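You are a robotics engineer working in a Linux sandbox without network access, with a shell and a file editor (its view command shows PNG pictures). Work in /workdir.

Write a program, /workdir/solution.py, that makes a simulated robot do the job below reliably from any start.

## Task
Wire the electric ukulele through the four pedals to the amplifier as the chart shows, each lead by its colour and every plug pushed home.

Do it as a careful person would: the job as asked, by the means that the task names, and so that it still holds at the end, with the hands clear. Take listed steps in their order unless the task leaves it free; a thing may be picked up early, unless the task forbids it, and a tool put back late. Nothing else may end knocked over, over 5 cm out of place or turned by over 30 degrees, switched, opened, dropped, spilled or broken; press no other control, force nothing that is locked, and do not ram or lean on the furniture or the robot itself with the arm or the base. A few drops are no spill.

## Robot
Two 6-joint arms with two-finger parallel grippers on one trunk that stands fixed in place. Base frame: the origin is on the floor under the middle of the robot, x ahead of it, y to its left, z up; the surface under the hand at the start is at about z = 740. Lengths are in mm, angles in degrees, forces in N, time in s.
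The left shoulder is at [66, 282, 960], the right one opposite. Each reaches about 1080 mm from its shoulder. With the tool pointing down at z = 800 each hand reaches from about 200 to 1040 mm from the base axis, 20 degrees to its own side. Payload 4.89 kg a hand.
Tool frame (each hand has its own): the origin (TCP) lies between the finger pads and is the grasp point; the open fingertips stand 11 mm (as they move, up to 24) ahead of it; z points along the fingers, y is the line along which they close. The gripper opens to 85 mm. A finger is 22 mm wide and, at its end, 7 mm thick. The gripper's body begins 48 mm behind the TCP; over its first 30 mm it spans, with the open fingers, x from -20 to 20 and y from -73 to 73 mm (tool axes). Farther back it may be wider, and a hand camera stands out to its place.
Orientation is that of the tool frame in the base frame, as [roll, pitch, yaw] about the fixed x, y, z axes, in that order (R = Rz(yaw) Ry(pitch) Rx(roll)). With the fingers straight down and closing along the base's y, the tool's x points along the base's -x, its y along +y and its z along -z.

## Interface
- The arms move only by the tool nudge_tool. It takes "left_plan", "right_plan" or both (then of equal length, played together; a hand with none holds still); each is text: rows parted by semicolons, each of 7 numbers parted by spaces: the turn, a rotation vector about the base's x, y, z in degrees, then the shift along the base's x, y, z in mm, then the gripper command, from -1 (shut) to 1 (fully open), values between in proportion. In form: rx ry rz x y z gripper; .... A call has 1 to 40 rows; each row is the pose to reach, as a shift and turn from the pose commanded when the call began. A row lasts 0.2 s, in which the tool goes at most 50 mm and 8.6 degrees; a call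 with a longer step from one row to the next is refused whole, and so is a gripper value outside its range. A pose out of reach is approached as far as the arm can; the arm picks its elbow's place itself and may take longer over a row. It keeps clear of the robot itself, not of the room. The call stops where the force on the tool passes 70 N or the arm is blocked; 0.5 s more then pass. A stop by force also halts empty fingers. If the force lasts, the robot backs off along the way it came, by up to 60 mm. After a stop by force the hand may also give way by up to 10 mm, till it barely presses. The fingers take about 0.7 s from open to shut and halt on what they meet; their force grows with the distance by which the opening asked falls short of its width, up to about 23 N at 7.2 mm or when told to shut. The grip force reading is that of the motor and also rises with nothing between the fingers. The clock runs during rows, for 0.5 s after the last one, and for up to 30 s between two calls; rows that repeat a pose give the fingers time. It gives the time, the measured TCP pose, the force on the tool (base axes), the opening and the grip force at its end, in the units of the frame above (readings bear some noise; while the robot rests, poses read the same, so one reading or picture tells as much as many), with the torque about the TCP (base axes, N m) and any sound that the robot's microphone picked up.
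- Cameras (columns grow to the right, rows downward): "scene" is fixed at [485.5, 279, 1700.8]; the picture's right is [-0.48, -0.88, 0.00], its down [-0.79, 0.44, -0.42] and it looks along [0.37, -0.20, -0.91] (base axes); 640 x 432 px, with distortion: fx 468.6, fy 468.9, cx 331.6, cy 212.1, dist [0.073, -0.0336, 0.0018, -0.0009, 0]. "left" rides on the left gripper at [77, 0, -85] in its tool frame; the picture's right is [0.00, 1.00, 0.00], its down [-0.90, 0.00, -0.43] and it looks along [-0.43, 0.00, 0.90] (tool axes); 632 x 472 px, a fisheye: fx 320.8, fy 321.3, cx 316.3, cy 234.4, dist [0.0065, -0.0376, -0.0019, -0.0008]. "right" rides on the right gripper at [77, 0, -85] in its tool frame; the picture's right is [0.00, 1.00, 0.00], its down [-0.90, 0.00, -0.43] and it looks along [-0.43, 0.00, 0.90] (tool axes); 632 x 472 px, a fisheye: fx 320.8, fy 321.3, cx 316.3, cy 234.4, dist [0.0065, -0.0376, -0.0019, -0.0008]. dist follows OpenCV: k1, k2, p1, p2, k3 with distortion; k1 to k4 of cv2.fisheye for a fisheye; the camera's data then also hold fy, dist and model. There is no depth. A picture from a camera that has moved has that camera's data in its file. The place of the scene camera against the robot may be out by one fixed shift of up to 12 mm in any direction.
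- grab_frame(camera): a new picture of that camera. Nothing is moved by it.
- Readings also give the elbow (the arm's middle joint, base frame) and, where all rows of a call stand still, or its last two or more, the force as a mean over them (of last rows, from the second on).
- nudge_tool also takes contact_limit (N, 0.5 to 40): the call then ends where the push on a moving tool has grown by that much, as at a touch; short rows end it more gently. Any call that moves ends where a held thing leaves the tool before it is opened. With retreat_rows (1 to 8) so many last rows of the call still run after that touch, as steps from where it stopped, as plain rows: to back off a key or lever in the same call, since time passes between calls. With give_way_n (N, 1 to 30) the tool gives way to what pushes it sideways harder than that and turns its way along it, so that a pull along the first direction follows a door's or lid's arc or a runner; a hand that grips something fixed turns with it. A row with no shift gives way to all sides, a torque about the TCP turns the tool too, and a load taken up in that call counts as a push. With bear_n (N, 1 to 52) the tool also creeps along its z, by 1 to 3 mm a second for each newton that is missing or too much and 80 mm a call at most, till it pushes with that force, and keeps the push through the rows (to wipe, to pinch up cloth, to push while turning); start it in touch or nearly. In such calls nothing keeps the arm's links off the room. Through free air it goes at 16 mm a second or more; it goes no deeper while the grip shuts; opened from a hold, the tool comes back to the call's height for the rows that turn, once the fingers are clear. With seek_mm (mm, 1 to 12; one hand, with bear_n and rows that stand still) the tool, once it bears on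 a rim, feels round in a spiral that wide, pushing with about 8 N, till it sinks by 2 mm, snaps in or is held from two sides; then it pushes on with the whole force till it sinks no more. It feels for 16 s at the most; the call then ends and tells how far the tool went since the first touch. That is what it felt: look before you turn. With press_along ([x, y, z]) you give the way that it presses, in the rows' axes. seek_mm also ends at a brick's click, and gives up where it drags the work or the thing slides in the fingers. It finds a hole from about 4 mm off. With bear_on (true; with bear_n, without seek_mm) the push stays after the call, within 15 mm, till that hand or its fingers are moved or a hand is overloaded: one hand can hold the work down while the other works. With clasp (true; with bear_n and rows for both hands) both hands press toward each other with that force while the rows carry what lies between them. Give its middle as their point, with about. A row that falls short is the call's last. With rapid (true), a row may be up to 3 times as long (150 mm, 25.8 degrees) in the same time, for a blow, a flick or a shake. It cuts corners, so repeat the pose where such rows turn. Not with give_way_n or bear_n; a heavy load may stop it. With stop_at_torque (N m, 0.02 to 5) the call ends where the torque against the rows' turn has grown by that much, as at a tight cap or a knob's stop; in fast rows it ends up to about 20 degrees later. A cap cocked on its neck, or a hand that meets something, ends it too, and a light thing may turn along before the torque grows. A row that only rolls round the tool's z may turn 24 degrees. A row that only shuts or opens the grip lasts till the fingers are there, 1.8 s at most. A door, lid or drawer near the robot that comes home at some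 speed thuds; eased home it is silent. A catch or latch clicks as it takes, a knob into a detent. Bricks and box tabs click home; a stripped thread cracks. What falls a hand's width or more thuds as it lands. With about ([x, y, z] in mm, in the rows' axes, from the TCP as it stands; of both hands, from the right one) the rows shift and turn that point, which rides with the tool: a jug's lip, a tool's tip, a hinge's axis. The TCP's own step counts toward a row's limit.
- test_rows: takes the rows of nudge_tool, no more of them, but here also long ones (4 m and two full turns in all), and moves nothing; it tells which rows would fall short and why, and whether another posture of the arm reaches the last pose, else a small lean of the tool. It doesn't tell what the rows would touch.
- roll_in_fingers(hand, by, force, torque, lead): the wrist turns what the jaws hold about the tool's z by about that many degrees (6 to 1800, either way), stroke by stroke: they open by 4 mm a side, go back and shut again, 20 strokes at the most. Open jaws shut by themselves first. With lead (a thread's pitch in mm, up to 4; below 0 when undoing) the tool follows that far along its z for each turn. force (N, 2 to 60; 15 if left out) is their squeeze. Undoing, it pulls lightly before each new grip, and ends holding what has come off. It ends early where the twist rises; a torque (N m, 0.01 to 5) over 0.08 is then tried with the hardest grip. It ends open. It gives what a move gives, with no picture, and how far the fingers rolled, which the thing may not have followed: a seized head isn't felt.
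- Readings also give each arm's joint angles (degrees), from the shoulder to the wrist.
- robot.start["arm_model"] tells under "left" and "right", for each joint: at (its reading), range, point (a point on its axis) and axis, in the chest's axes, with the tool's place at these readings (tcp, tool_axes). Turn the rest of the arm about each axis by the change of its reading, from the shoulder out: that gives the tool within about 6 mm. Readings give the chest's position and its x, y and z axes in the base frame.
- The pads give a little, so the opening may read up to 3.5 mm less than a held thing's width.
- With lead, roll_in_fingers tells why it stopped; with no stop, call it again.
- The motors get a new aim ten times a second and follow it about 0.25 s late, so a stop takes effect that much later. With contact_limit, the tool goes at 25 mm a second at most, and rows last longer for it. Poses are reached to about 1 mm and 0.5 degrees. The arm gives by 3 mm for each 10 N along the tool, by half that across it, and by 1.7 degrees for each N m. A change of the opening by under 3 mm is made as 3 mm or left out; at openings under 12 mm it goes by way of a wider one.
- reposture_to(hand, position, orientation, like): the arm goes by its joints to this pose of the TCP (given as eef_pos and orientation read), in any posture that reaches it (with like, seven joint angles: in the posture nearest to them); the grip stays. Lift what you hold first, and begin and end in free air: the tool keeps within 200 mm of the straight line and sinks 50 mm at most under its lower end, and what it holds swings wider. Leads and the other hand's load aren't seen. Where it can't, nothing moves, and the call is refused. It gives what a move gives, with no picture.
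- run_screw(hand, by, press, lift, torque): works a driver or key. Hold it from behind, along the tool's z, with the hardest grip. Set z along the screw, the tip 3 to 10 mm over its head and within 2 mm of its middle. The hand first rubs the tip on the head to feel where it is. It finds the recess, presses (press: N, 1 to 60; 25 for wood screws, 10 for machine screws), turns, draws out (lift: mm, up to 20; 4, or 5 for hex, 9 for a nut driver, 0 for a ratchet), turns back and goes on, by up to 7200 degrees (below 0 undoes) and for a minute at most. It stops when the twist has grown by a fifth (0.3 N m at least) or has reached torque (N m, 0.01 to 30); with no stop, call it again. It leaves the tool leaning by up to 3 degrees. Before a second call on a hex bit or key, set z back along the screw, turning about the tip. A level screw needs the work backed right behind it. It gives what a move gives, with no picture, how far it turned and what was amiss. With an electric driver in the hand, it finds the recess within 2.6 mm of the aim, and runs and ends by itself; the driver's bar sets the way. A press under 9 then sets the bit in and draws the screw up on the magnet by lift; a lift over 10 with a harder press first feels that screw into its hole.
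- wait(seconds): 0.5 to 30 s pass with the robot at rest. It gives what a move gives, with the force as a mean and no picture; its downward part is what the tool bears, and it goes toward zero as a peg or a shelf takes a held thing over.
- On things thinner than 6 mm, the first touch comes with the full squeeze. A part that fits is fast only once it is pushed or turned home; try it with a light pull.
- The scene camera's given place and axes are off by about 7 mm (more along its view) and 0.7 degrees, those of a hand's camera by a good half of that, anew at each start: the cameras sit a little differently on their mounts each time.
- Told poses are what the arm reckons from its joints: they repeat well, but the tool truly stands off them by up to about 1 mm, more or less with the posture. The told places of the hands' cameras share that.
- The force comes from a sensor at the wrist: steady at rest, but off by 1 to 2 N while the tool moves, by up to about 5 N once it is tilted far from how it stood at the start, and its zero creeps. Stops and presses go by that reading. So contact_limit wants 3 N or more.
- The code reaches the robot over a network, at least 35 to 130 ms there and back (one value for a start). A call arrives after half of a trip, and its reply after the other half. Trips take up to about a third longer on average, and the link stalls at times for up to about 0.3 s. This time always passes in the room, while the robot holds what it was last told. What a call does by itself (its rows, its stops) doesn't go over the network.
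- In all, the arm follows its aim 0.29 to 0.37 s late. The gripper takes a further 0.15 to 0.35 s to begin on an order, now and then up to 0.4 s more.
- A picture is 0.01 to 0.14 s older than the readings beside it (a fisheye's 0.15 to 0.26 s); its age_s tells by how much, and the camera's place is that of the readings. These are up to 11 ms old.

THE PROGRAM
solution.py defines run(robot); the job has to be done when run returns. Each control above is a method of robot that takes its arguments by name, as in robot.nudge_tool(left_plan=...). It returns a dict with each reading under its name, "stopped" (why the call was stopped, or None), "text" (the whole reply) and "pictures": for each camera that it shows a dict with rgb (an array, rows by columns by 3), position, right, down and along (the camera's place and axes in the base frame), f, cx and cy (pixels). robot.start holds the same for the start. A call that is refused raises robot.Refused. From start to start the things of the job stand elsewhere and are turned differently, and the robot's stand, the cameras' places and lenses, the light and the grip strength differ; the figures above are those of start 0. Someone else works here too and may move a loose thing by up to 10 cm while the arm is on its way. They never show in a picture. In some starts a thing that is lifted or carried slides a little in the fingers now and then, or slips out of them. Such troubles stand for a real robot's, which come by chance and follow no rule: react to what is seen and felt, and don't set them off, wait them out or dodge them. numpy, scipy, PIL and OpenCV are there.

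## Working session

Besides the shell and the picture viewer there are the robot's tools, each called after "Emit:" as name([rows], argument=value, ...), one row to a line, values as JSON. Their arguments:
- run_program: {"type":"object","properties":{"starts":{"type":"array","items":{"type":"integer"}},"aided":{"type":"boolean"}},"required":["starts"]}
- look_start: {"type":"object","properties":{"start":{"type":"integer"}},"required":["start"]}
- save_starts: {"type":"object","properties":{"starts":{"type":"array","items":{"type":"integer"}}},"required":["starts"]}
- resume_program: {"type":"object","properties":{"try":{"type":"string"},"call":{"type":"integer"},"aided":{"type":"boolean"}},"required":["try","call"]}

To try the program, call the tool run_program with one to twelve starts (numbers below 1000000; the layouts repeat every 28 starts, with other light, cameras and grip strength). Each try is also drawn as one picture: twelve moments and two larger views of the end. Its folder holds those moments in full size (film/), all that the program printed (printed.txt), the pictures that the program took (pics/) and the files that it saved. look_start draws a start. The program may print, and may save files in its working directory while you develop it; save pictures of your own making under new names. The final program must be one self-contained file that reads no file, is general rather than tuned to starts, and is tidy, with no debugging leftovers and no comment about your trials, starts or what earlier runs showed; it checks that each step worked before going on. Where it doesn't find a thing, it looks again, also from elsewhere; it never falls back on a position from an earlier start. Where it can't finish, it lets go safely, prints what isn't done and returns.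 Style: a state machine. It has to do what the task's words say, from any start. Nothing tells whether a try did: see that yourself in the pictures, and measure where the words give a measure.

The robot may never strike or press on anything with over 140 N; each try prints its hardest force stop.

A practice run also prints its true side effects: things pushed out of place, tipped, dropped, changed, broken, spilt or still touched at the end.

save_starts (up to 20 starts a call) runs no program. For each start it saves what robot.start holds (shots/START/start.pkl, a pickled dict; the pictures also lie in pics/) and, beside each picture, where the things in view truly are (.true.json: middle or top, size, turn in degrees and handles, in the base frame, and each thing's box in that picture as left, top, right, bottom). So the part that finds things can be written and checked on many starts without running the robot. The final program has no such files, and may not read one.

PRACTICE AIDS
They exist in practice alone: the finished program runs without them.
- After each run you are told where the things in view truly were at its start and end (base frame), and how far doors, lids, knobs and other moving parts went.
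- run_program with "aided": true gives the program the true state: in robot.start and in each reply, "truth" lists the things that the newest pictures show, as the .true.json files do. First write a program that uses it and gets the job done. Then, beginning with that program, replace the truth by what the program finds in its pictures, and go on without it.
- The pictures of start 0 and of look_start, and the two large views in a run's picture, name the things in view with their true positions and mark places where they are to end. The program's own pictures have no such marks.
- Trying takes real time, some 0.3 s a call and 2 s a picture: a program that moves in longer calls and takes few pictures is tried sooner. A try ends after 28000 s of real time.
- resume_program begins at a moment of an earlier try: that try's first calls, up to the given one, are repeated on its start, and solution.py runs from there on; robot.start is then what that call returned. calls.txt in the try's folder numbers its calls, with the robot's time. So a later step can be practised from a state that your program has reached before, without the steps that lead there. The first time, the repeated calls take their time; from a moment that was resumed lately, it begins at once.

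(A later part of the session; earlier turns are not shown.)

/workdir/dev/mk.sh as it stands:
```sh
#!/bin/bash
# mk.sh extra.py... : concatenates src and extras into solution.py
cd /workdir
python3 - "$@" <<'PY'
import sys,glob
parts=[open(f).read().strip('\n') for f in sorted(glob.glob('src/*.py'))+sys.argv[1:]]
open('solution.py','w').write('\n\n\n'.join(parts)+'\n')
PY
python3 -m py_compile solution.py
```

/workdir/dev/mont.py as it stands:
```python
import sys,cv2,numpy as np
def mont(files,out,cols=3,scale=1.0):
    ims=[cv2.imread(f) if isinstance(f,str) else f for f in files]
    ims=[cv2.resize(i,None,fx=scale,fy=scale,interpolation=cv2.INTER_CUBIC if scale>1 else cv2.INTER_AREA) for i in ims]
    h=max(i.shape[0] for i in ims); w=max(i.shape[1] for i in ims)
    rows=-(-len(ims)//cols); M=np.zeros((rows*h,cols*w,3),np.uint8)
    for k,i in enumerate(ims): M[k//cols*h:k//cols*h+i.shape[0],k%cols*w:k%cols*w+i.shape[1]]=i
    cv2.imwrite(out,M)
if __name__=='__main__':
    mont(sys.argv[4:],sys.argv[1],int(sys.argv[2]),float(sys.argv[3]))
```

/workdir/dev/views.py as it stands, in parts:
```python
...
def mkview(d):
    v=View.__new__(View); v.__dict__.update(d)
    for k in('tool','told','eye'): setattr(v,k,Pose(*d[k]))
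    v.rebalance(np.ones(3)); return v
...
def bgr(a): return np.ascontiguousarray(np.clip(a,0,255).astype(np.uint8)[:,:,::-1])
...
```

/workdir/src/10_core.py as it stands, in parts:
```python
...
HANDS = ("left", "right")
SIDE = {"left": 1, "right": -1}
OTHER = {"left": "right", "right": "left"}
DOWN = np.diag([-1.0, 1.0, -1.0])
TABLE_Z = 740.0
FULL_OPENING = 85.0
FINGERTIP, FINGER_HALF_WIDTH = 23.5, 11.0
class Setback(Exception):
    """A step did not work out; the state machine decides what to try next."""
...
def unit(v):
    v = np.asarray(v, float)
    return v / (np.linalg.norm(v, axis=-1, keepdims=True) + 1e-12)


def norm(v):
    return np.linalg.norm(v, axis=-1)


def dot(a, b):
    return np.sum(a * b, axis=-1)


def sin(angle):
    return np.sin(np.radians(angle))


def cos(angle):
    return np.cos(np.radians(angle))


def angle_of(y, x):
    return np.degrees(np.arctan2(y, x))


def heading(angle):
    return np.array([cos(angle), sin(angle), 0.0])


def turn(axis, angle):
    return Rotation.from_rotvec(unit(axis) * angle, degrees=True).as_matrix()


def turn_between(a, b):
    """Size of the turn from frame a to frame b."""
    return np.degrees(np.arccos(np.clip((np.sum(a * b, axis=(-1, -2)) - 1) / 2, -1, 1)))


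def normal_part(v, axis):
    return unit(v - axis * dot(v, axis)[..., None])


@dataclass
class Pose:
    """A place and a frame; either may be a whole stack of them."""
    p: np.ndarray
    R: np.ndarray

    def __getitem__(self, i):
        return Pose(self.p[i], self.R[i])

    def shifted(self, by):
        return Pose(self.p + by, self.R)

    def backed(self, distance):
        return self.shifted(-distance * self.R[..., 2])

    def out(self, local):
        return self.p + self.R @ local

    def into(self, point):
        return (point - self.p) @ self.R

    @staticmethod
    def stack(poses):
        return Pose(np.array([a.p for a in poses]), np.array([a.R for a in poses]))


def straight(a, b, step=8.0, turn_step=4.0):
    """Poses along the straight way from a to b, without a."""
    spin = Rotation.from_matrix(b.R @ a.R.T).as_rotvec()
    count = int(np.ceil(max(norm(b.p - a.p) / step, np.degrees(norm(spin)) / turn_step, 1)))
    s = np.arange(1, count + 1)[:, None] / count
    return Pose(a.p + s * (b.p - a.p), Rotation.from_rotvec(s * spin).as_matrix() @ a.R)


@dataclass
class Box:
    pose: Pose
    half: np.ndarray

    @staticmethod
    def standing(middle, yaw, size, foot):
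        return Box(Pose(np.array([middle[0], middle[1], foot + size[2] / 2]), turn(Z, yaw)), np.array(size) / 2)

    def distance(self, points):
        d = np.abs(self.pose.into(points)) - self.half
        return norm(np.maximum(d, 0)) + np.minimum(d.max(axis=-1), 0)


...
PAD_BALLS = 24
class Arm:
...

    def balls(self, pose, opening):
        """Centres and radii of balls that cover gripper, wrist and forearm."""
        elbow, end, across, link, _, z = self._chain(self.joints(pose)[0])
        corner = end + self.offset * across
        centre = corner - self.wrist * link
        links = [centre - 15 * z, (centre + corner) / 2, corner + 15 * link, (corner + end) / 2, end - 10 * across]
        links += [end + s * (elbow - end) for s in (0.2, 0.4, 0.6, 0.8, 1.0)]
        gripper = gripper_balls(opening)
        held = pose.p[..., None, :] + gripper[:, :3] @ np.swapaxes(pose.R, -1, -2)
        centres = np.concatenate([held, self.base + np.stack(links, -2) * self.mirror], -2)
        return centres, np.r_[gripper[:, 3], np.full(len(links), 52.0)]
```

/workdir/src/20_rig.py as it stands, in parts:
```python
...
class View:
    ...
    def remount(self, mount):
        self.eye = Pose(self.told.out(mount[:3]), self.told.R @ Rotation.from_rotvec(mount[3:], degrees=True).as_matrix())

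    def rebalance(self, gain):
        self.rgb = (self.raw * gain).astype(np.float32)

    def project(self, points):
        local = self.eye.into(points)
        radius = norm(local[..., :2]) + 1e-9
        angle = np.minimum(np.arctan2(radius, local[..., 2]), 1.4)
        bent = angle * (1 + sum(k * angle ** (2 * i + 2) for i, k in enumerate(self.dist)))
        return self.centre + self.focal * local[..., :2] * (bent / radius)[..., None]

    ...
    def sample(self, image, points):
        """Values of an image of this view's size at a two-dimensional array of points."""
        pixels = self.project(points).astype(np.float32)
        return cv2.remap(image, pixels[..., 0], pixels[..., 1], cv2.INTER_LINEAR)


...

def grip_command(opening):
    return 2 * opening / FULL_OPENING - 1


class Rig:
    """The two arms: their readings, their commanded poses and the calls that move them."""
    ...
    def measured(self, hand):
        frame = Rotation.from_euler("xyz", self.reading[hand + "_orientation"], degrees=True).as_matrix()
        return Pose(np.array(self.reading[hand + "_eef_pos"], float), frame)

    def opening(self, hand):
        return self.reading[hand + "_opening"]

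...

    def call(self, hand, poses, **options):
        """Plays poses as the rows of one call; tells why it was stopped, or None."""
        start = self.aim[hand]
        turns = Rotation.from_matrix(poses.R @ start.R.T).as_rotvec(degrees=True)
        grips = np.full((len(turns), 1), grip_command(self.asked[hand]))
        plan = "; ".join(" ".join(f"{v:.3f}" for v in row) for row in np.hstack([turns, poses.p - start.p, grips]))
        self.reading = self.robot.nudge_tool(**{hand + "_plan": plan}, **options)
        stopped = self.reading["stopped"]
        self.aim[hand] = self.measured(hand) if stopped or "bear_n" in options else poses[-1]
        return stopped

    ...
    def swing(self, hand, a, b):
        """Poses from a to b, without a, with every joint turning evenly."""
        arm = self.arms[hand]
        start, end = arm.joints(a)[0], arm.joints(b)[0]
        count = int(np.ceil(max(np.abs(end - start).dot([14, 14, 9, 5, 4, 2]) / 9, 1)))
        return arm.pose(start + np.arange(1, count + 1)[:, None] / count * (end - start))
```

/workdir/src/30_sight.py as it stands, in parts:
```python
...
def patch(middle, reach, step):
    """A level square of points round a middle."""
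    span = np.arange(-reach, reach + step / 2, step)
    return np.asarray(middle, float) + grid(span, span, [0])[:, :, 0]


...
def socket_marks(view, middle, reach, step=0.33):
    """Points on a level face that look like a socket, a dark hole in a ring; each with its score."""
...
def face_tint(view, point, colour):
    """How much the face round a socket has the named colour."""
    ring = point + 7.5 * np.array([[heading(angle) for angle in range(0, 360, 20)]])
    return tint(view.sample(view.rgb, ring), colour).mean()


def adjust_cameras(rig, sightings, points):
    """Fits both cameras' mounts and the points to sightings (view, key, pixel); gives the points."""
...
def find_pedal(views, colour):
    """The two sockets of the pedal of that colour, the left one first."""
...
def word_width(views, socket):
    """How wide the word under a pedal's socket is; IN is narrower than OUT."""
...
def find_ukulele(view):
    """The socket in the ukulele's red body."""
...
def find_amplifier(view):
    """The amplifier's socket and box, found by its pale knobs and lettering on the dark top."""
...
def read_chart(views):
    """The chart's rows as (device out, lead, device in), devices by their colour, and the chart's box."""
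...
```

```bash
cd /workdir && python3 - <<'EOF'
s=open('src/20_rig.py').read()
a=s.index('    def call(self')
s=s[:a]+'''    def call(self, rows, **options):
        """Plays each hand's poses as the rows of one call; tells why it was stopped, or None."""
        for hand, poses in rows.items():
            start = self.aim[hand]
            turns = Rotation.from_matrix(poses.R @ start.R.T).as_rotvec(degrees=True)
            grips = np.full((len(turns), 1), 2 * self.asked[hand] / FULL_OPENING - 1)
            table = np.hstack([turns, poses.p - start.p, grips])
            options[hand + "_plan"] = "; ".join(" ".join(f"{v:.3f}" for v in row) for row in table)
        self.reading = self.robot.nudge_tool(**options)
        stopped = self.reading["stopped"]
        for hand, poses in rows.items():
            self.aim[hand] = self.measured(hand) if stopped or "bear_n" in options else poses[-1]
        return stopped

    def stay(self, hand, count, **options):
        return self.call({hand: Pose.stack([self.aim[hand]] * count)}, **options)

    def wait(self, seconds):
        self.reading = self.robot.wait(seconds=seconds)

    def grip(self, hand, opening):
        self.asked[hand] = opening
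        self.stay(hand, 4)
        return self.opening(hand)

    def follow(self, paths, pace=40.0, guard=None):
        """Follows finely sampled paths in step, at pace mm a row; with guard it ends at a push of that many N."""
        ways = {hand: Pose.joined([Pose.stack([self.aim[hand]]), path]) for hand, path in paths.items()}
        steps = np.max([np.maximum(norm(np.diff(way.p, axis=0)) / pace, turn_between(way.R[1:], way.R[:-1]) / 7.5)
                        for way in ways.values()], axis=0)
        rows, load = [], 0.0
        for i, step in enumerate(steps):
            if load + step > 1 and i:
                rows.append(i)
                load = 0.0
            load += step
        rows += [len(steps)] * 3
        options = {"contact_limit": guard} if guard else {}
        while rows:
            turned = np.any([turn_between(way.R[rows], self.aim[hand].R) > 150 for hand, way in ways.items()], axis=0)
            count = min(40, np.argmax(turned) if turned.any() else len(rows))
            stopped = self.call({hand: way[rows[:count]] for hand, way in ways.items()}, **options)
            if stopped:
                return stopped
            rows = rows[count:]
        return None

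    def line(self, hand, goal, pace=30.0, guard=None):
        return self.follow({hand: straight([self.aim[hand]], [goal], min(pace, 8.0))[0]}, pace, guard)
'''
s=s.replace('''def grip_command(opening):
    return 2 * opening / FULL_OPENING - 1


''','')
open('src/20_rig.py','w').write(s)

s=open('src/10_core.py').read()
a=s.index('def straight('); b=s.index('@dataclass\nclass Box')
s=s[:a].rstrip('\n')+'''

    @staticmethod
    def joined(stacks):
        return Pose(np.concatenate([a.p for a in stacks]), np.concatenate([a.R for a in stacks]))


def straight(starts, goals, step=8.0):
    """Equally many poses along the straight way from each start to its goal, without the start."""
    sizes = [max(norm(b.p - a.p) / step, turn_between(a.R, b.R) / 2.5) for a, b in zip(starts, goals)]
    count = int(max(sizes)) + 1
    s = np.arange(1, count + 1)[:, None] / count
    spins = [Rotation.from_matrix(b.R @ a.R.T).as_rotvec() for a, b in zip(starts, goals)]
    return [Pose(a.p + s * (b.p - a.p), Rotation.from_rotvec(s * spin).as_matrix() @ a.R)
            for a, b, spin in zip(starts, goals, spins)]


def leaning(azimuth, lean):
    """The frame of a tool that points down and leans its wrist and camera toward an azimuth."""
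    return turn(Z, azimuth - 180) @ turn(Y, -lean) @ DOWN


'''+s[b:]
s=s.replace('''    def balls(self, pose, opening):
        """Centres''','''    def swing(self, a, b):
        """Poses from a to b, without a, with every joint turning evenly."""
        start, end = self.joints(a)[0], self.joints(b)[0]
        count = int(np.abs(end - start).dot([14, 14, 9, 5, 4, 3]) / 9) + 1
        return self.pose(start + np.arange(1, count + 1)[:, None] / count * (end - start))

    def balls(self, pose, opening):
        """Centres''')
open('src/10_core.py','w').write(s)
EOF
cat > src/40_plugs.py <<'EOF'
# ------------------------------------------------------------------------------------------- plugs

BARREL_RADIUS, BARREL_HALF, PIN_RADIUS, PIN_LENGTH, BOOT_LENGTH = 7.0, 15.0, 3.0, 30.0, 8.0


@dataclass
class Plug:
    """The middle of a plug's barrel and the direction of its pin."""
    centre: np.ndarray
    axis: np.ndarray

    @property
    def tip(self):
        return self.centre + (BARREL_HALF + PIN_LENGTH) * self.axis

    def out_of(self, pose):
        return Plug(pose.out(self.centre), pose.R @ self.axis)

    def into(self, pose):
        return Plug(pose.into(self.centre), self.axis @ pose.R)


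def holding(held, plug, azimuth):
    """The tool pose that puts a held plug (tool frame) where plug is, with the wrist toward an azimuth."""
    def frame(axis, side):
        side = normal_part(side, axis)
        return np.stack([axis, side, np.cross(axis, side)], -1)

    R = frame(plug.axis, heading(azimuth)) @ frame(held.axis, -Z).T
    return Pose(plug.centre - R @ held.centre, R)
EOF
cat > src/50_plan.py <<'EOF'
# ---------------------------------------------------------------------------------------- planning

HOME = {hand: Pose(np.array([600.0, SIDE[hand] * 400, 1080]), DOWN) for hand in HANDS}


def facing(target, R, distance):
    """The tool pose with frame R whose camera has the target a little above its picture's middle."""
    return Pose(target - R @ (np.array([77, 0, -85]) + distance * unit([-0.25, 0, 0.97])), R)


class Planner:
    """Knows what is in the way, and moves the arms round it."""

    def __init__(self, rig):
        self.rig = rig
        self.solid = {"table": Box.standing((1000, 0), 0, (820, 2000, 40), TABLE_Z - 40)}
        self.cables = {}

    def clearance(self, hand, poses, opening=None, pads=True, cables=True, beside=None):
        """For each of a stack of poses, the gap to the nearest thing; far below zero where out of reach."""
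        rig, other = self.rig, OTHER[hand]
        centres, radii = rig.arms[hand].balls(poses, rig.opening(hand) if opening is None else opening)
        if not pads:
            centres, radii = centres[:, PAD_BALLS:], radii[PAD_BALLS:]
        boxes = list(self.solid.values()) + (list(self.cables.values()) if cables else [])
        gaps = [(box.distance(centres) - radii).min(axis=-1) for box in boxes]
        others, other_radii = rig.arms[other].balls(beside or rig.aim[other], rig.opening(other))
        between = norm(centres[:, :, None] - others[..., None, :, :]) - radii[:, None] - other_radii
        gaps.append(between.min(axis=(1, 2)) - 10)
        return np.where(rig.arms[hand].joints(poses)[1] > 0, np.min(gaps, axis=0), -1000)

    def gap(self, hand, path, **options):
        """The least clearance along a path, which the joints must be able to follow without a jump."""
        joints = self.rig.arms[hand].joints(path)[0]
        smooth = np.abs(np.diff(joints, axis=0)).max(initial=0) < 25
        return self.clearance(hand, path, **options).min() if smooth else -1000

    def route(self, hand, goal):
        """A free way for an empty hand: the direct one if there is, else one over higher or nearer poses."""
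        arm, start = self.rig.arms[hand], self.rig.aim[hand]
        ends = self.clearance(hand, Pose.stack([start, goal]))
        if ends[1] < 0:
            return None
        away = np.array([-60, SIDE[hand] * 60, 60])
        exits, entries = ([pose.shifted(60 * Z), pose.backed(70), pose.shifted(away), pose.shifted(2 * away)]
                          for pose in (start, goal))
        options = [[]] + [[via] for via in exits + entries + [HOME[hand]]]
        options += [[a, b] for a, b in zip(exits, entries)] + [[a, HOME[hand], b] for a in exits for b in entries]
        for vias in options:
            stops = [start] + vias + [goal]
            if (arm.joints(Pose.stack(stops[1:]))[1] > 0).all():
                path = Pose.joined([arm.swing(a, b) for a, b in zip(stops, stops[1:])])
                needed = np.minimum(ends[0] - 3 + 0.2 * norm(path.p - start.p), ends[1] - 3 + 0.2 * norm(path.p - goal.p))
                gaps = self.clearance(hand, path)
                if ((gaps > np.minimum(needed, 20)) | (gaps < -900) & (ends[0] < -900)).all():
                    return path
        return None

    def travel(self, hand, goal):
        if norm(goal.p - self.rig.aim[hand].p) + turn_between(goal.R, self.rig.aim[hand].R) < 1:
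            return
        path = self.route(hand, goal)
        if path is None:
            raise Setback(f"the {hand} hand has no free way")
        stopped = self.rig.follow({hand: path})
        if stopped:
            raise Setback(stopped)

    def in_step(self, stages):
        """Straight paths for both hands through stages, each a pose for every hand, and their least clearance."""
        stages = [self.rig.aim] + stages
        legs = [straight([a[hand] for hand in HANDS], [b[hand] for hand in HANDS]) for a, b in zip(stages, stages[1:])]
        paths = {hand: Pose.joined([leg[i] for leg in legs]) for i, hand in enumerate(HANDS)}
        return paths, min(self.gap(hand, paths[hand], beside=paths[OTHER[hand]], cables=False, pads=False)
                          for hand in HANDS)

    def carry(self, choices, pace=25.0):
        """Moves both hands in step by the first roomy enough of several series of stages."""
        plans = []
        for stages in choices:
            plans.append(self.in_step(stages))
            if plans[-1][1] > 12:
                break
        paths, gap = max(plans, key=lambda plan: plan[1])
        if gap < 0:
            raise Setback("the hands have no free way together")
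        stopped = self.rig.follow(paths, pace)
        if stopped:
            raise Setback(stopped)
EOF
cat > src/60_job.py <<'EOF'
# ----------------------------------------------------------------------------------------- the job

GRASP = Plug(np.array([4.0, 0.0, 16.5]), np.array([cos(50), 0.0, sin(50)]))
HANG_Z, HANG_DROP, HANG_OFFSET = 920.0, 342.0, 66.0
TAKE_AZIMUTH = 140.0


@dataclass
class Socket:
    device: str
    point: np.ndarray
    filled: bool = False


@dataclass
class Lead:
    colour: str
    sockets: dict
    setbacks: int = 0

    @property
    def wired(self):
        return all(socket.filled for socket in self.sockets.values())


class Job:
    """The state machine: each state is a method that does one step and returns the next state."""

    def __init__(self, robot):
        self.rig = Rig(robot)
        self.plan = Planner(self.rig)
        self.leads, self.lead = [], None
        self.held = dict.fromkeys(HANDS)
        self.ready = dict.fromkeys(HANDS, False)
        self.station = None

    def run(self):
        state = self.survey
        while state:
            try:
                state = state()
            except Setback as setback:
                state = self.recover(setback)

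    def recover(self, setback):
        print("setback:", setback)
        return None

    # -- looking

    def views_from(self, hand, poses):
        """Pictures from those of the poses that the hand can get to."""
        for pose in poses:
            if self.plan.route(hand, pose) is not None:
                self.plan.travel(hand, pose)
                yield self.rig.look(hand)

    def search(self, hand, poses, find):
        """Looks from one pose after another until find succeeds on the pictures so far."""
        views, failure = [], Setback(f"the {hand} hand has no place to look from")
        for view in self.views_from(hand, poses):
            views.append(view)
            try:
                return find(views)
            except Setback as setback:
                failure = setback
        raise failure

    def survey(self):
        rig, plan = self.rig, self.plan
        overviews, chart_views = [], []
        for hand in HANDS:
            plan.travel(OTHER[hand], HOME[OTHER[hand]])
            plan.travel(hand, Pose(np.array([760.0, SIDE[hand] * 130, 1020]), DOWN))
            view = rig.look(hand)
            table = view.sample(view.raw, patch((860, SIDE[hand] * 90, TABLE_Z), 110, 5))
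            rig.gain[hand] = 100 / np.median(table, axis=(0, 1))
            view.rebalance(rig.gain[hand])
            overviews.append(view)
            chart_views += self.views_from(hand, [Pose(np.array([720.0, SIDE[hand] * 100, 1020]), leaning(180, 55))])
        points = {(colour, i): point for colour in PEDALS for i, point in enumerate(find_pedal(overviews, colour))}
        middle = np.mean(list(points.values()), axis=0)
        views = list(overviews)
        for hand in HANDS[::-1]:
            plan.travel(OTHER[hand], HOME[OTHER[hand]])
            side = SIDE[hand]
            target = middle + side * 60 * Y
            views += self.views_from(hand, [facing(target, leaning(azimuth, lean), 230) for azimuth, lean in (
                (180, 0), (180 + side * 70, 0), (180 + side * 35, 25), (180, 35), (side * 125, 35), (side * 110, 0))])
        sightings = []
        for view, (key, point) in itertools.product(views, points.items()):
            if norm(view.eye.p - point) < 380 and unit(view.eye.p - point)[2] > 0.55:
                marks = [mark for mark, _ in socket_marks(view, point, 10) if face_tint(view, mark, key[0]) > 0.3]
                sightings += [(view, key, view.project(mark)) for mark in marks[:1]]
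        points, _ = adjust_cameras(rig, sightings, points)
        for view in chart_views:
            view.remount(rig.mount[view.hand])
        rows, plan.solid["chart"] = read_chart(chart_views)
        inputs, outputs = {}, {}
        for colour in PEDALS:
            left, right = points[colour, 0], points[colour, 1]
            inputs[colour], outputs[colour] = sorted((left, right), key=lambda point: word_width(views, point))
            yaw = angle_of(right[0] - left[0], left[1] - right[1])
            plan.solid[colour] = Box.standing((left + right) / 2 - 29 * heading(yaw), yaw, PEDAL_SIZE, TABLE_Z)
        outputs[UKULELE] = self.locate(UKULELE, middle + 330 * Y)
        inputs[AMPLIFIER] = self.locate(AMPLIFIER, middle - 330 * Y)
        for source, colour, sink in rows:
            ends = sorted([Socket(source, outputs[source]), Socket(sink, inputs[sink])], key=lambda end: -end.point[1])
            self.leads.append(Lead(colour, dict(zip(HANDS, ends))))
        self.station = np.array([min(middle[0] + 115, 860), 0, HANG_Z])
        return self.choose

    def locate(self, device, near):
        """Finds the socket of the ukulele or the amplifier, which stand loose, and notes the room they take."""
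        hand = "left" if near[1] > 0 else "right"
        level = np.r_[near[:2], 810.0]
        poses = [facing(level + shift, leaning(azimuth, 0), 280) for shift, azimuth in (
            (0, 180), (70 * X, 160), (SIDE[hand] * 120 * Y, 200), (-70 * X, 180), (-SIDE[hand] * 100 * Y, 180))]
        if device == AMPLIFIER:
            point, self.plan.solid[device] = self.search(hand, poses, lambda views: find_amplifier(views[-1]))
        else:
            point = self.search(hand, poses, lambda views: find_ukulele(views[-1]))
            self.plan.solid[device] = Box.standing(point + [70, 55, 0], 0, (270, 180, 46), TABLE_Z)
        return point

    # -- deciding

    def choose(self):
        """Takes on the lead that will lie across the fewest empty sockets."""
        empty = [socket.point[1] for lead in self.leads for socket in lead.sockets.values() if not socket.filled]

        def crossed(lead):
            return sum(lead.sockets["right"].point[1] < y < lead.sockets["left"].point[1] for y in empty)

        waiting = [lead for lead in self.leads if not lead.wired]
        if not waiting:
            return self.finish
        self.lead = min(waiting, key=crossed)
        return self.decide

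    def decide(self):
        """Picks the step that follows from what is held and what is plugged in."""
        if self.lead.wired:
            return self.choose
        for hand in HANDS:
            if self.held[hand] and not 9 < self.rig.opening(hand) < 17:
                self.held[hand], self.ready[hand] = None, False
        holders = [hand for hand in HANDS if self.held[hand]]
        seated = [hand for hand in HANDS if self.lead.sockets[hand].filled]
        if seated:
            return self.insert if self.ready[OTHER[seated[0]]] else self.unplug
        if len(holders) == 2:
            return self.insert if all(self.ready.values()) else self.dangle
        return self.take if holders else self.pick_up

    # -- getting both plugs into the hands

    def pick_up(self):
        """Picks the lead up by the barrel of either plug."""
        rig, plan = self.rig, self.plan
        plugs = []
        for hand in HANDS:
            plan.travel(OTHER[hand], HOME[OTHER[hand]])
            rig.asked[hand] = FULL_OPENING
            views = list(self.views_from(hand, [facing(np.array([850, SIDE[hand] * 130, TABLE_Z]), leaning(180, 15), 330)]))
            plugs += find_lying(views, self.lead.colour)
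            if plugs:
                break
        options = []
        for plug, hand, lean in itertools.product(plugs, HANDS, (0, -12, 12, 24, 36)):
            R = leaning(angle_of(plug.axis[1], plug.axis[0]), lean)
            foot = np.r_[plug.centre[:2], plug.centre[2] - BARREL_RADIUS + 2]
            pose = Pose(foot - FINGERTIP * R[:, 2] + FINGER_HALF_WIDTH * sin(abs(lean)) * Z, R)
            way = straight([pose], [pose.shifted(110 * Z)])[0]
            firm, soft = (plan.gap(hand, way, opening=28, pads=False, cables=cables, beside=HOME[OTHER[hand]]) for cables in (False, True))
            if firm > 4:
                options.append((min(firm, 15) + min(soft, 10) / 2 - abs(lean) / 4 + SIDE[hand] * plug.centre[1] / 50, hand, pose, plug))
        _, hand, pose, plug = max(options, key=lambda option: option[0])
        plan.travel(OTHER[hand], HOME[OTHER[hand]])
        rig.asked[hand] = 28
        plan.travel(hand, pose.shifted(110 * Z))
        rig.line(hand, pose.shifted(25 * Z))
        rig.line(hand, pose, pace=5, guard=8)
        self.held[hand] = plug.into(rig.measured(hand))
        rig.grip(hand, 0)
        rig.line(hand, pose.shifted(110 * Z), pace=12)
        return self.decide

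    def aloft(self, hand, over=None):
        """The pose from which the other plug of the held lead hangs at the station, or over another point."""
        over = self.station if over is None else over
        R = turn(Z, -SIDE[hand] * 35) @ turn(X, -SIDE[hand] * 90) @ leaning(180, 90)
        held = self.held[hand]
        return Pose(np.r_[over[:2], HANG_Z + HANG_DROP] - R @ (held.centre - HANG_OFFSET * held.axis), R)

    def raise_lead(self, hand):
        rig, plan = self.rig, self.plan
        start, goal = rig.aim[hand], self.aloft(hand)
        if norm(start.p - goal.p) < 10:
            return
        plan.travel(OTHER[hand], HOME[OTHER[hand]])
        above = self.aloft(hand, np.array([self.station[0], np.clip(start.p[1], -250, 250)]))
        arm = rig.arms[hand]
        path = Pose.joined([arm.swing(start, above.shifted(-200 * Z)), straight([above.shifted(-200 * Z)], [above])[0], straight([above], [goal])[0]])
        print('raise gap', plan.gap(hand, path))
        stopped = rig.follow({hand: path}, pace=15)
        if stopped:
            raise Setback(stopped)

    def take(self):
        """Lets the free plug hang from one hand and takes it with the other, ready to be pushed in."""
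        rig, plan = self.rig, self.plan
        holder = "left" if self.held["left"] else "right"
        hand = OTHER[holder]
        self.raise_lead(holder)
        side = SIDE[hand]
        rig.asked[hand] = 60
        poses = [facing(self.station, leaning(side * azimuth, lean), distance) for azimuth, lean, distance in (
            (100, 35, 230), (170, 35, 230), (135, 35, 230))]
        rig.wait(5)
        views = list(self.views_from(hand, poses))
        print('views', len(views))
        plug = find_hanging(views, self.lead.colour, self.station)
        pose = holding(GRASP, plug, side * TAKE_AZIMUTH)
        rig.asked[hand] = 40
        plan.travel(hand, pose.backed(70))
        plug = find_hanging([rig.look(hand)], self.lead.colour, self.station)
        pose = holding(GRASP, plug, side * TAKE_AZIMUTH)
        rig.line(hand, pose.backed(25), pace=15)
        rig.look(hand)
        rig.line(hand, pose, pace=10)
        plug = find_hanging([rig.look(hand)], self.lead.colour, self.station)
        self.held[hand], self.ready[hand] = plug.into(rig.measured(hand)), True
        rig.grip(hand, 0)
        rig.look(hand)
        return self.decide

    def upright(self, hand, centre, azimuth=None):
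        held = self.held[hand] if self.ready[hand] else GRASP
        return holding(held, Plug(centre, -Z), SIDE[hand] * TAKE_AZIMUTH if azimuth is None else azimuth)

    def midway(self, hand, spread):
        low, high = self.upright(hand, self.station), self.aloft(hand)
        way = straight([low], [high])[0]
        return Pose(self.station + [-30, SIDE[hand] * spread, 190], way.R[len(way.R) // 2])

    def dangle(self):
        """Lets go of a plug that is not held well, so that it hangs from the other hand."""
        rig = self.rig
        hand = "right" if self.ready["left"] else "left"
        holder = OTHER[hand]
        low = self.upright(hand, self.station + 50 * heading(SIDE[hand] * TAKE_AZIMUTH) + 40 * Z)
        last = {hand: low, holder: self.aloft(holder)}
        self.plan.carry([{h: self.midway(h, spread) for h in HANDS}, last] for spread in (110, 130))
        self.held[hand], self.ready[hand] = None, False
        rig.grip(hand, 40)
        rig.line(hand, low.backed(80))
        return self.decide

    # -- plugging in

    def approach_azimuth(self, hand, socket):
        """The side on which the wrist has most room while the hand pushes a plug into a socket."""
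        scores = {}
        for azimuth in SIDE[hand] * np.arange(110, 211, 10):
            seated = self.upright(hand, socket.point + BARREL_HALF * Z, azimuth)
            way = straight([seated], [seated.shifted(130 * Z)])[0]
            firm, soft = (self.plan.gap(hand, way, opening=28, pads=False, cables=cables, beside=HOME[OTHER[hand]].shifted(-200 * X))
                          for cables in (False, True))
            scores[azimuth] = 3 * min(firm, 10) + min(soft, 8) - abs(abs(azimuth) - 155) / 10
        return max(scores, key=scores.get)

    def insert(self):
        rig, plan = self.rig, self.plan
        sockets = self.lead.sockets
        hand = next(hand for hand in sorted(HANDS, key=lambda hand: sockets[hand].point[2]) if not sockets[hand].filled)
        other, socket = OTHER[hand], sockets[hand]
        azimuth = self.approach_azimuth(hand, socket)

        def over(height):
            return self.upright(hand, socket.point + (BARREL_HALF + PIN_LENGTH + height) * Z, azimuth)

        if self.held[other]:
            middle = (socket.point + sockets[other].point) / 2
            aside = socket.point + SIDE[other] * 200 * Y
            aside[2] = max(socket.point[2], sockets[other].point[2])
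            pair = {h: self.upright(h, self.station + [0, SIDE[h] * 100, 90]) for h in HANDS}
            stages = [pair]
            top = max(HANDS, key=lambda h: rig.aim[h].p[2])
            if rig.aim[top].p[2] > HANG_Z + 250:
                stages.insert(0, {top: self.midway(top, 110), OTHER[top]: pair[OTHER[top]].shifted(-40 * Z)})
            plan.carry(stages + [{hand: over(130), other: self.upright(other, aside + 165 * Z, SIDE[other] * a)}] for a in (140, 120, 160))
            rig.look(hand)
            a = angle_of(rig.aim[other].R[1, 0], rig.aim[other].R[0, 0])
            plan.carry([[{hand: over(20), other: self.upright(other, aside + 95 * Z, a)}]])
        else:
            plan.carry([[{hand: over(50), other: rig.aim[other]}]])
            rig.look(hand)
            rig.line(hand, over(20))
        rig.look(hand)
        rig.line(hand, over(4), pace=8)
        rig.look(hand)
        rig.stay(hand, 4, bear_n=24, seek_mm=4, press_along=[0, 0, -1])
        depth = socket.point[2] - self.held[hand].out_of(rig.measured(hand)).tip[2]
        print(self.lead.colour, hand, azimuth, 'depth', depth.round(1), rig.reading.get("heard"), (rig.measured(hand).p - over(-30).p).round(1))
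        rig.look(hand)
        if depth < PIN_LENGTH - 2.5:
            raise Setback("not home")
        socket.filled = True
        self.held[hand], self.ready[hand] = None, False
        rig.grip(hand, 28)
        rig.line(hand, rig.aim[hand].backed(50), pace=10)
        rig.line(hand, rig.aim[hand].shifted([-30, 0, 70]))
        key = (self.lead.colour, hand)
        plan.solid[key] = Box.standing(socket.point, 0, (14, 14, 42), socket.point[2])
        plan.travel(hand, HOME[hand])
        plan.cables[key] = Box.standing(socket.point - SIDE[hand] * 20 * Y, 0, (30, 60, 75), socket.point[2])
        if self.lead.wired:
            middle = (socket.point + sockets[other].point) / 2
            list(self.views_from(hand, [facing(middle, leaning(180, 0), 260), facing(middle, leaning(180, 35), 260)]))
        return self.decide

    def unplug(self):
        raise Setback("unplug")

    def finish(self):
        for hand in HANDS:
            self.plan.travel(hand, HOME[hand])
        return None


def run(robot):
    Job(robot).run()
EOF
cat > dev/hooks.py <<'EOF'
import pickle, time, os, traceback
DEV = dict(calls=0, views=[], state='', t0=time.time())
class Counted:
    def __init__(s, r): s._r = r; s.start = r.start; s.Refused = r.Refused
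    def __getattr__(s, n):
        f = getattr(s._r, n)
        def g(**k):
            DEV['calls'] += 1
            r = f(**k); DEV['last'] = r
            if r.get('time') is not None: DEV['time'] = r['time']
            if r.get('stopped') or r.get('heard'): print(f"   [{DEV['calls']}] {r.get('heard','')} {r.get('stopped')}"[:200])
            return r
        return g
_look = Rig.look
def look(self, hand):
    v = _look(self, hand); v.truth = DEV['last'].get('truth')
    d = {k: x for k, x in vars(v).items() if k != 'rgb'}; d.update({k: (d[k].p, d[k].R) for k in ('tool', 'told', 'eye')})
    job = DEV['job']
    d.update(state=DEV['state'], call=DEV['calls'], gain=self.gain[hand], colour=job.lead and job.lead.colour,
             held={h: p and (p.centre, p.axis) for h, p in job.held.items()}, other=(lambda P: (P.p, P.R))(self.measured(OTHER[hand])))
    os.makedirs('v', exist_ok=True); pickle.dump(d, open(f"v/{DEV['calls']:04d}.pkl", 'wb'))
    return v
Rig.look = look
class _P(pickle.Pickler):
    def persistent_id(s, o):
        if isinstance(o, Counted): return 'robot'
        if isinstance(o, type) and o.__name__ in globals() and globals()[o.__name__] is o: return o.__name__
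def _save(job, name):
    rd = job.rig.reading; job.rig.reading = {k: v for k, v in rd.items() if k != 'pictures'}
    os.makedirs('s', exist_ok=True)
    try: _P(open(f"s/{DEV['calls']:04d}_{name}.pkl", 'wb')).dump((job, name, DEV['calls']))
    except Exception as e: print('nosave', e)
    job.rig.reading = rd
def _wrap(name):
    f = getattr(Job, name)
    def g(self, *a):
        DEV['state'] = name; DEV['job'] = self
        if name not in ('decide',):
            print(f"[{DEV['calls']}] t={DEV.get('time',0):.0f} real={time.time()-DEV['t0']:.0f} {name} {self.lead.colour if self.lead else ''} {a[0] if a else ''}", flush=True)
            if not a: _save(self, name)
        return f(self, *a)
    g.__name__ = name
    setattr(Job, name, g)
for _n in STATES if 'STATES' in globals() else 'survey calibrate read_wiring choose decide pick_up take dangle insert unplug inspect finish recover give_up'.split():
    if hasattr(Job, _n): _wrap(_n)
def run(robot):
    r = Counted(robot)
    if 'RESUME' in globals():
        class U(pickle.Unpickler):
            def persistent_load(s, i): return r if i == 'robot' else globals()[i]
        job, name, DEV['calls'] = U(open(RESUME, 'rb')).load()
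        job.rig.reading = robot.start; DEV['job'] = job
        if 'PATCH' in globals(): PATCH(job)
        first = getattr(job, name); job.survey = lambda: (job.__dict__.pop('survey'), first)[1]
    else: job = Job(r)
    DEV['job'] = job
    try: job.run()
    except Exception: traceback.print_exc(); print(traceback.format_exc())
    print('END calls', DEV['calls'], 'time', DEV.get('time'), 'real', round(time.time() - DEV['t0']))
EOF
cat > dev/stub.py <<'EOF'
def true_plugs(view, colour):
    return [t for t in view.truth if t['name'] == colour + ' plug']
def find_lying(views, colour):
    out = []
    for t in true_plugs(views[-1], colour):
        a = heading(t['yaw'] - 90); a = a if a[0] < 0 else -a
        out.append(Plug(np.array(t['centre']) - 11 * a, a))
    return out
def find_hanging(views, colour, near):
    t = min((t for v in views[::-1] for t in true_plugs(v, colour)), key=lambda t: round(t['centre'][2], -2))
    print('   true hanging', t['centre'], t['tilt'])
    return Plug(np.array(t['centre']) + 11 * Z, -Z)
EOF
dev/mk.sh dev/stub.py dev/hooks.py; cd dev; python3 -c "
from views import *
print(leaning(180,90).round(2)); print((turn(Z, -35) @ turn(X, -90) @ leaning(180, 90)).round(2)); print(leaning(140,40).round(2), holding(GRASP,Plug(X,-Z),140).R.round(2))"
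```

```text
[[-0.  0.  1.]
 [ 0.  1.  0.]
 [-1.  0. -0.]]
[[-0.57  0.    0.82]
 [-0.82  0.   -0.57]
 [-0.   -1.   -0.  ]]
[[-0.59  0.64  0.49]
 [ 0.49  0.77 -0.41]
 [-0.64  0.   -0.77]] [[-0.59  0.64  0.49]
 [ 0.49  0.77 -0.41]
 [-0.64  0.   -0.77]]
```

Emit:
run_program(starts=[3], aided=true)

```text
start 3: the program ran to its end; ended at 172 s after 86 calls; force stops 0; side effects: red patch a is still touched; red patch b is still touched; picture: runs/012_start3/film.png
truly, at the start (base frame, mm): red lead middle [974.0, 7.0, 743.0]; red plug middle [866.0, 40.0, 747.0], turned -98.0 degrees; red plug middle [858.0, -10.0, 747.0], turned -98.0 degrees; yellow lead middle [945.0, 390.0, 743.0]; yellow plug middle [832.0, 360.0, 747.0], turned -63.0 degrees; yellow plug middle [855.0, 315.0, 747.0], turned -63.0 degrees; green lead middle [977.0, -111.0, 743.0]; green plug middle [869.0, -62.0, 747.0], turned -102.0 degrees; green plug middle [859.0, -112.0, 747.0], turned -102.0 degrees; blue lead middle [937.0, 230.0, 743.0]; blue plug middle [820.0, 239.0, 747.0], turned -82.0 degrees; blue plug middle [827.0, 190.0, 747.0], turned -82.0 degrees; white lead middle [937.0, 116.0, 743.0]; white plug middle [823.0, 145.0, 747.0], turned -92.0 degrees; white plug middle [821.0, 95.0, 747.0], turned -92.0 degrees; practice amplifier middle [691.0, -248.0, 795.0], turned -86.0 degrees
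truly, at the end (base frame, mm): red lead middle [693.0, 325.0, 866.0]; red plug middle [717.0, 435.0, 810.0], turned 111.0 degrees; red plug middle [710.0, 237.0, 876.0], turned -141.0 degrees; yellow lead middle [945.0, 390.0, 743.0]; yellow plug middle [832.0, 360.0, 747.0], turned -63.0 degrees; yellow plug middle [855.0, 315.0, 747.0], turned -63.0 degrees; green lead middle [977.0, -111.0, 743.0]; green plug middle [869.0, -62.0, 747.0], turned -102.0 degrees; green plug middle [859.0, -112.0, 747.0], turned -102.0 degrees; blue lead middle [937.0, 230.0, 743.0]; blue plug middle [820.0, 239.0, 747.0], turned -82.0 degrees; blue plug middle [827.0, 190.0, 747.0], turned -82.0 degrees; white lead middle [937.0, 116.0, 743.0]; white plug middle [823.0, 145.0, 747.0], turned -92.0 degrees; white plug middle [821.0, 95.0, 747.0], turned -92.0 degrees; electric ukulele middle [921.0, 506.0, 763.0], turned -176.0 degrees
[0] t=0 real=0 survey  
[39] t=62 real=57 choose  
[39] t=62 real=57 pick_up red 
[47] t=81 real=73 take red 
raise gap 104.05465769991017
views 2
   true hanging [836.0, -7.0, 903.0] 2
   true hanging [836.0, -7.0, 903.0] 2
   true hanging [836.0, -7.0, 903.0] 2
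[62] t=113 real=126 dangle red 
[65] t=124 real=146 take red 
views 2
   true hanging [837.0, 61.0, 964.0] 9
   true hanging [829.0, 63.0, 964.0] 8
   true hanging [830.0, 65.0, 964.0] 8
[78] t=142 real=190 insert red 
red left 150 depth 1.5 None [ 5.5  1.4 28.5]
[86] t=172 real=254 recover red not home
setback: not home
END calls 86 time 171.6 real 254
```

```bash
cd /workdir/dev && cat >> views.py <<'EOF'
def loadv(f):
    d=pickle.load(open(f,'rb')); v=mkview(d); v.rebalance(d['gain']); return v
def runviews(run,lo=0,hi=9999):
    import os
    return [loadv(f) for f in sorted(glob.glob(f'/workdir/runs/{run}/v/*.pkl')) if lo<=int(os.path.basename(f)[:4])<=hi]
def show(V,out='/tmp/a.png',cols=3,scale=1.0,crop=None):
    ims=[]
    for v in V:
        im=bgr(v.rgb*1.15)
        if crop: im=np.ascontiguousarray(im[crop[1]:crop[3],crop[0]:crop[2]])
        cv2.putText(im,f'{v.call} {v.hand[0]} {v.state}',(4,16),0,0.55,(0,255,255),1); ims.append(im)
    mont(ims,out,cols,scale)
EOF
cat > sv.py <<'EOF'
import sys
from views import *
a=sys.argv
V=runviews(a[1],int(a[2]),int(a[3])); print([v.call for v in V])
show(V,cols=int(a[4]) if len(a)>4 else 4,scale=float(a[5]) if len(a)>5 else 0.75,crop=tuple(map(int,a[6].split(','))) if len(a)>6 else None)
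EOF
python3 sv.py 012_start3 48 90
```

```text
[52, 54, 56, 58, 60, 62, 68, 70, 72, 74, 76, 78, 80, 82, 84, 86]
```

View /tmp/a.png

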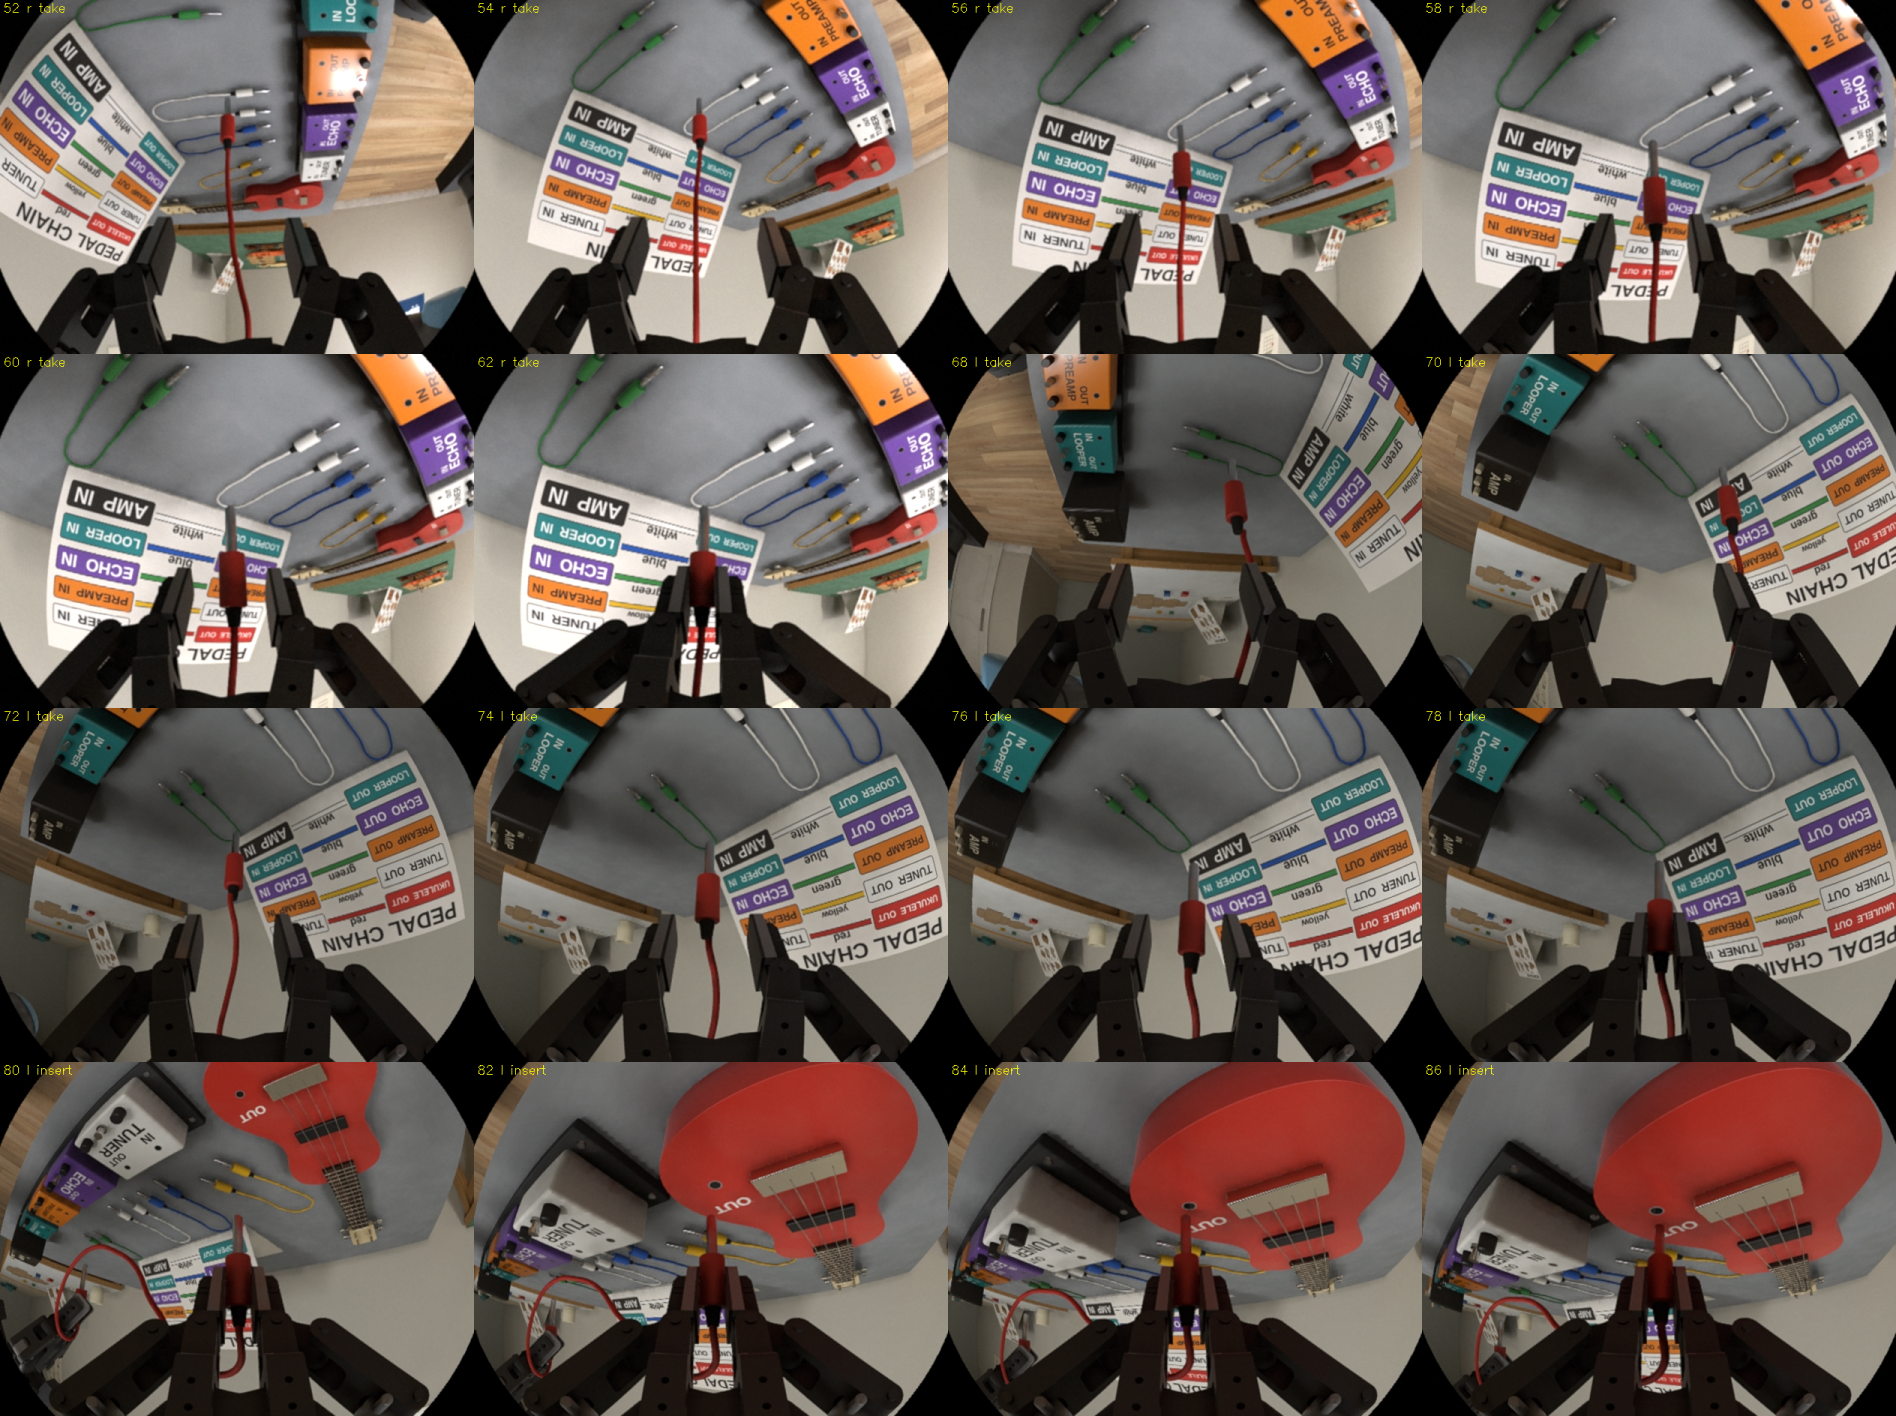

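View /workdir/runs/012_start3/film.png

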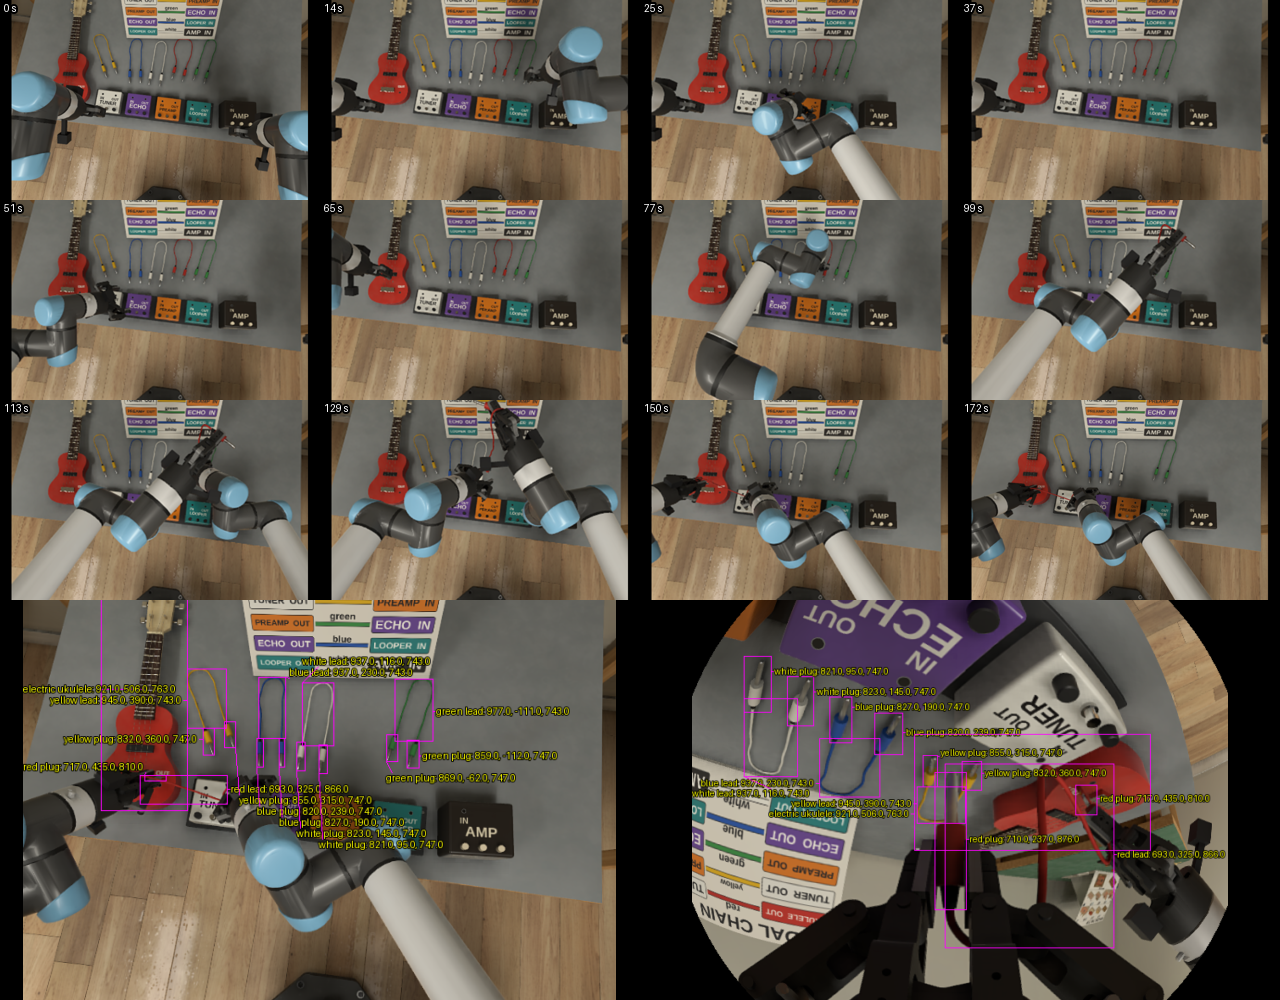

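```bash
cd /workdir && ls runs/012_start3/film/ && python3 dev/mont.py /tmp/a.png 2 1.45 runs/012_start3/film/*{08,09,10,11}*.png 2>&1 | tail -1
```

```text
00_0s.png
01_14s.png
02_25s.png
03_37s.png
04_51s.png
05_65s.png
06_77s.png
07_99s.png
08_113s.png
09_129s.png
10_150s.png
11_172s.png
```

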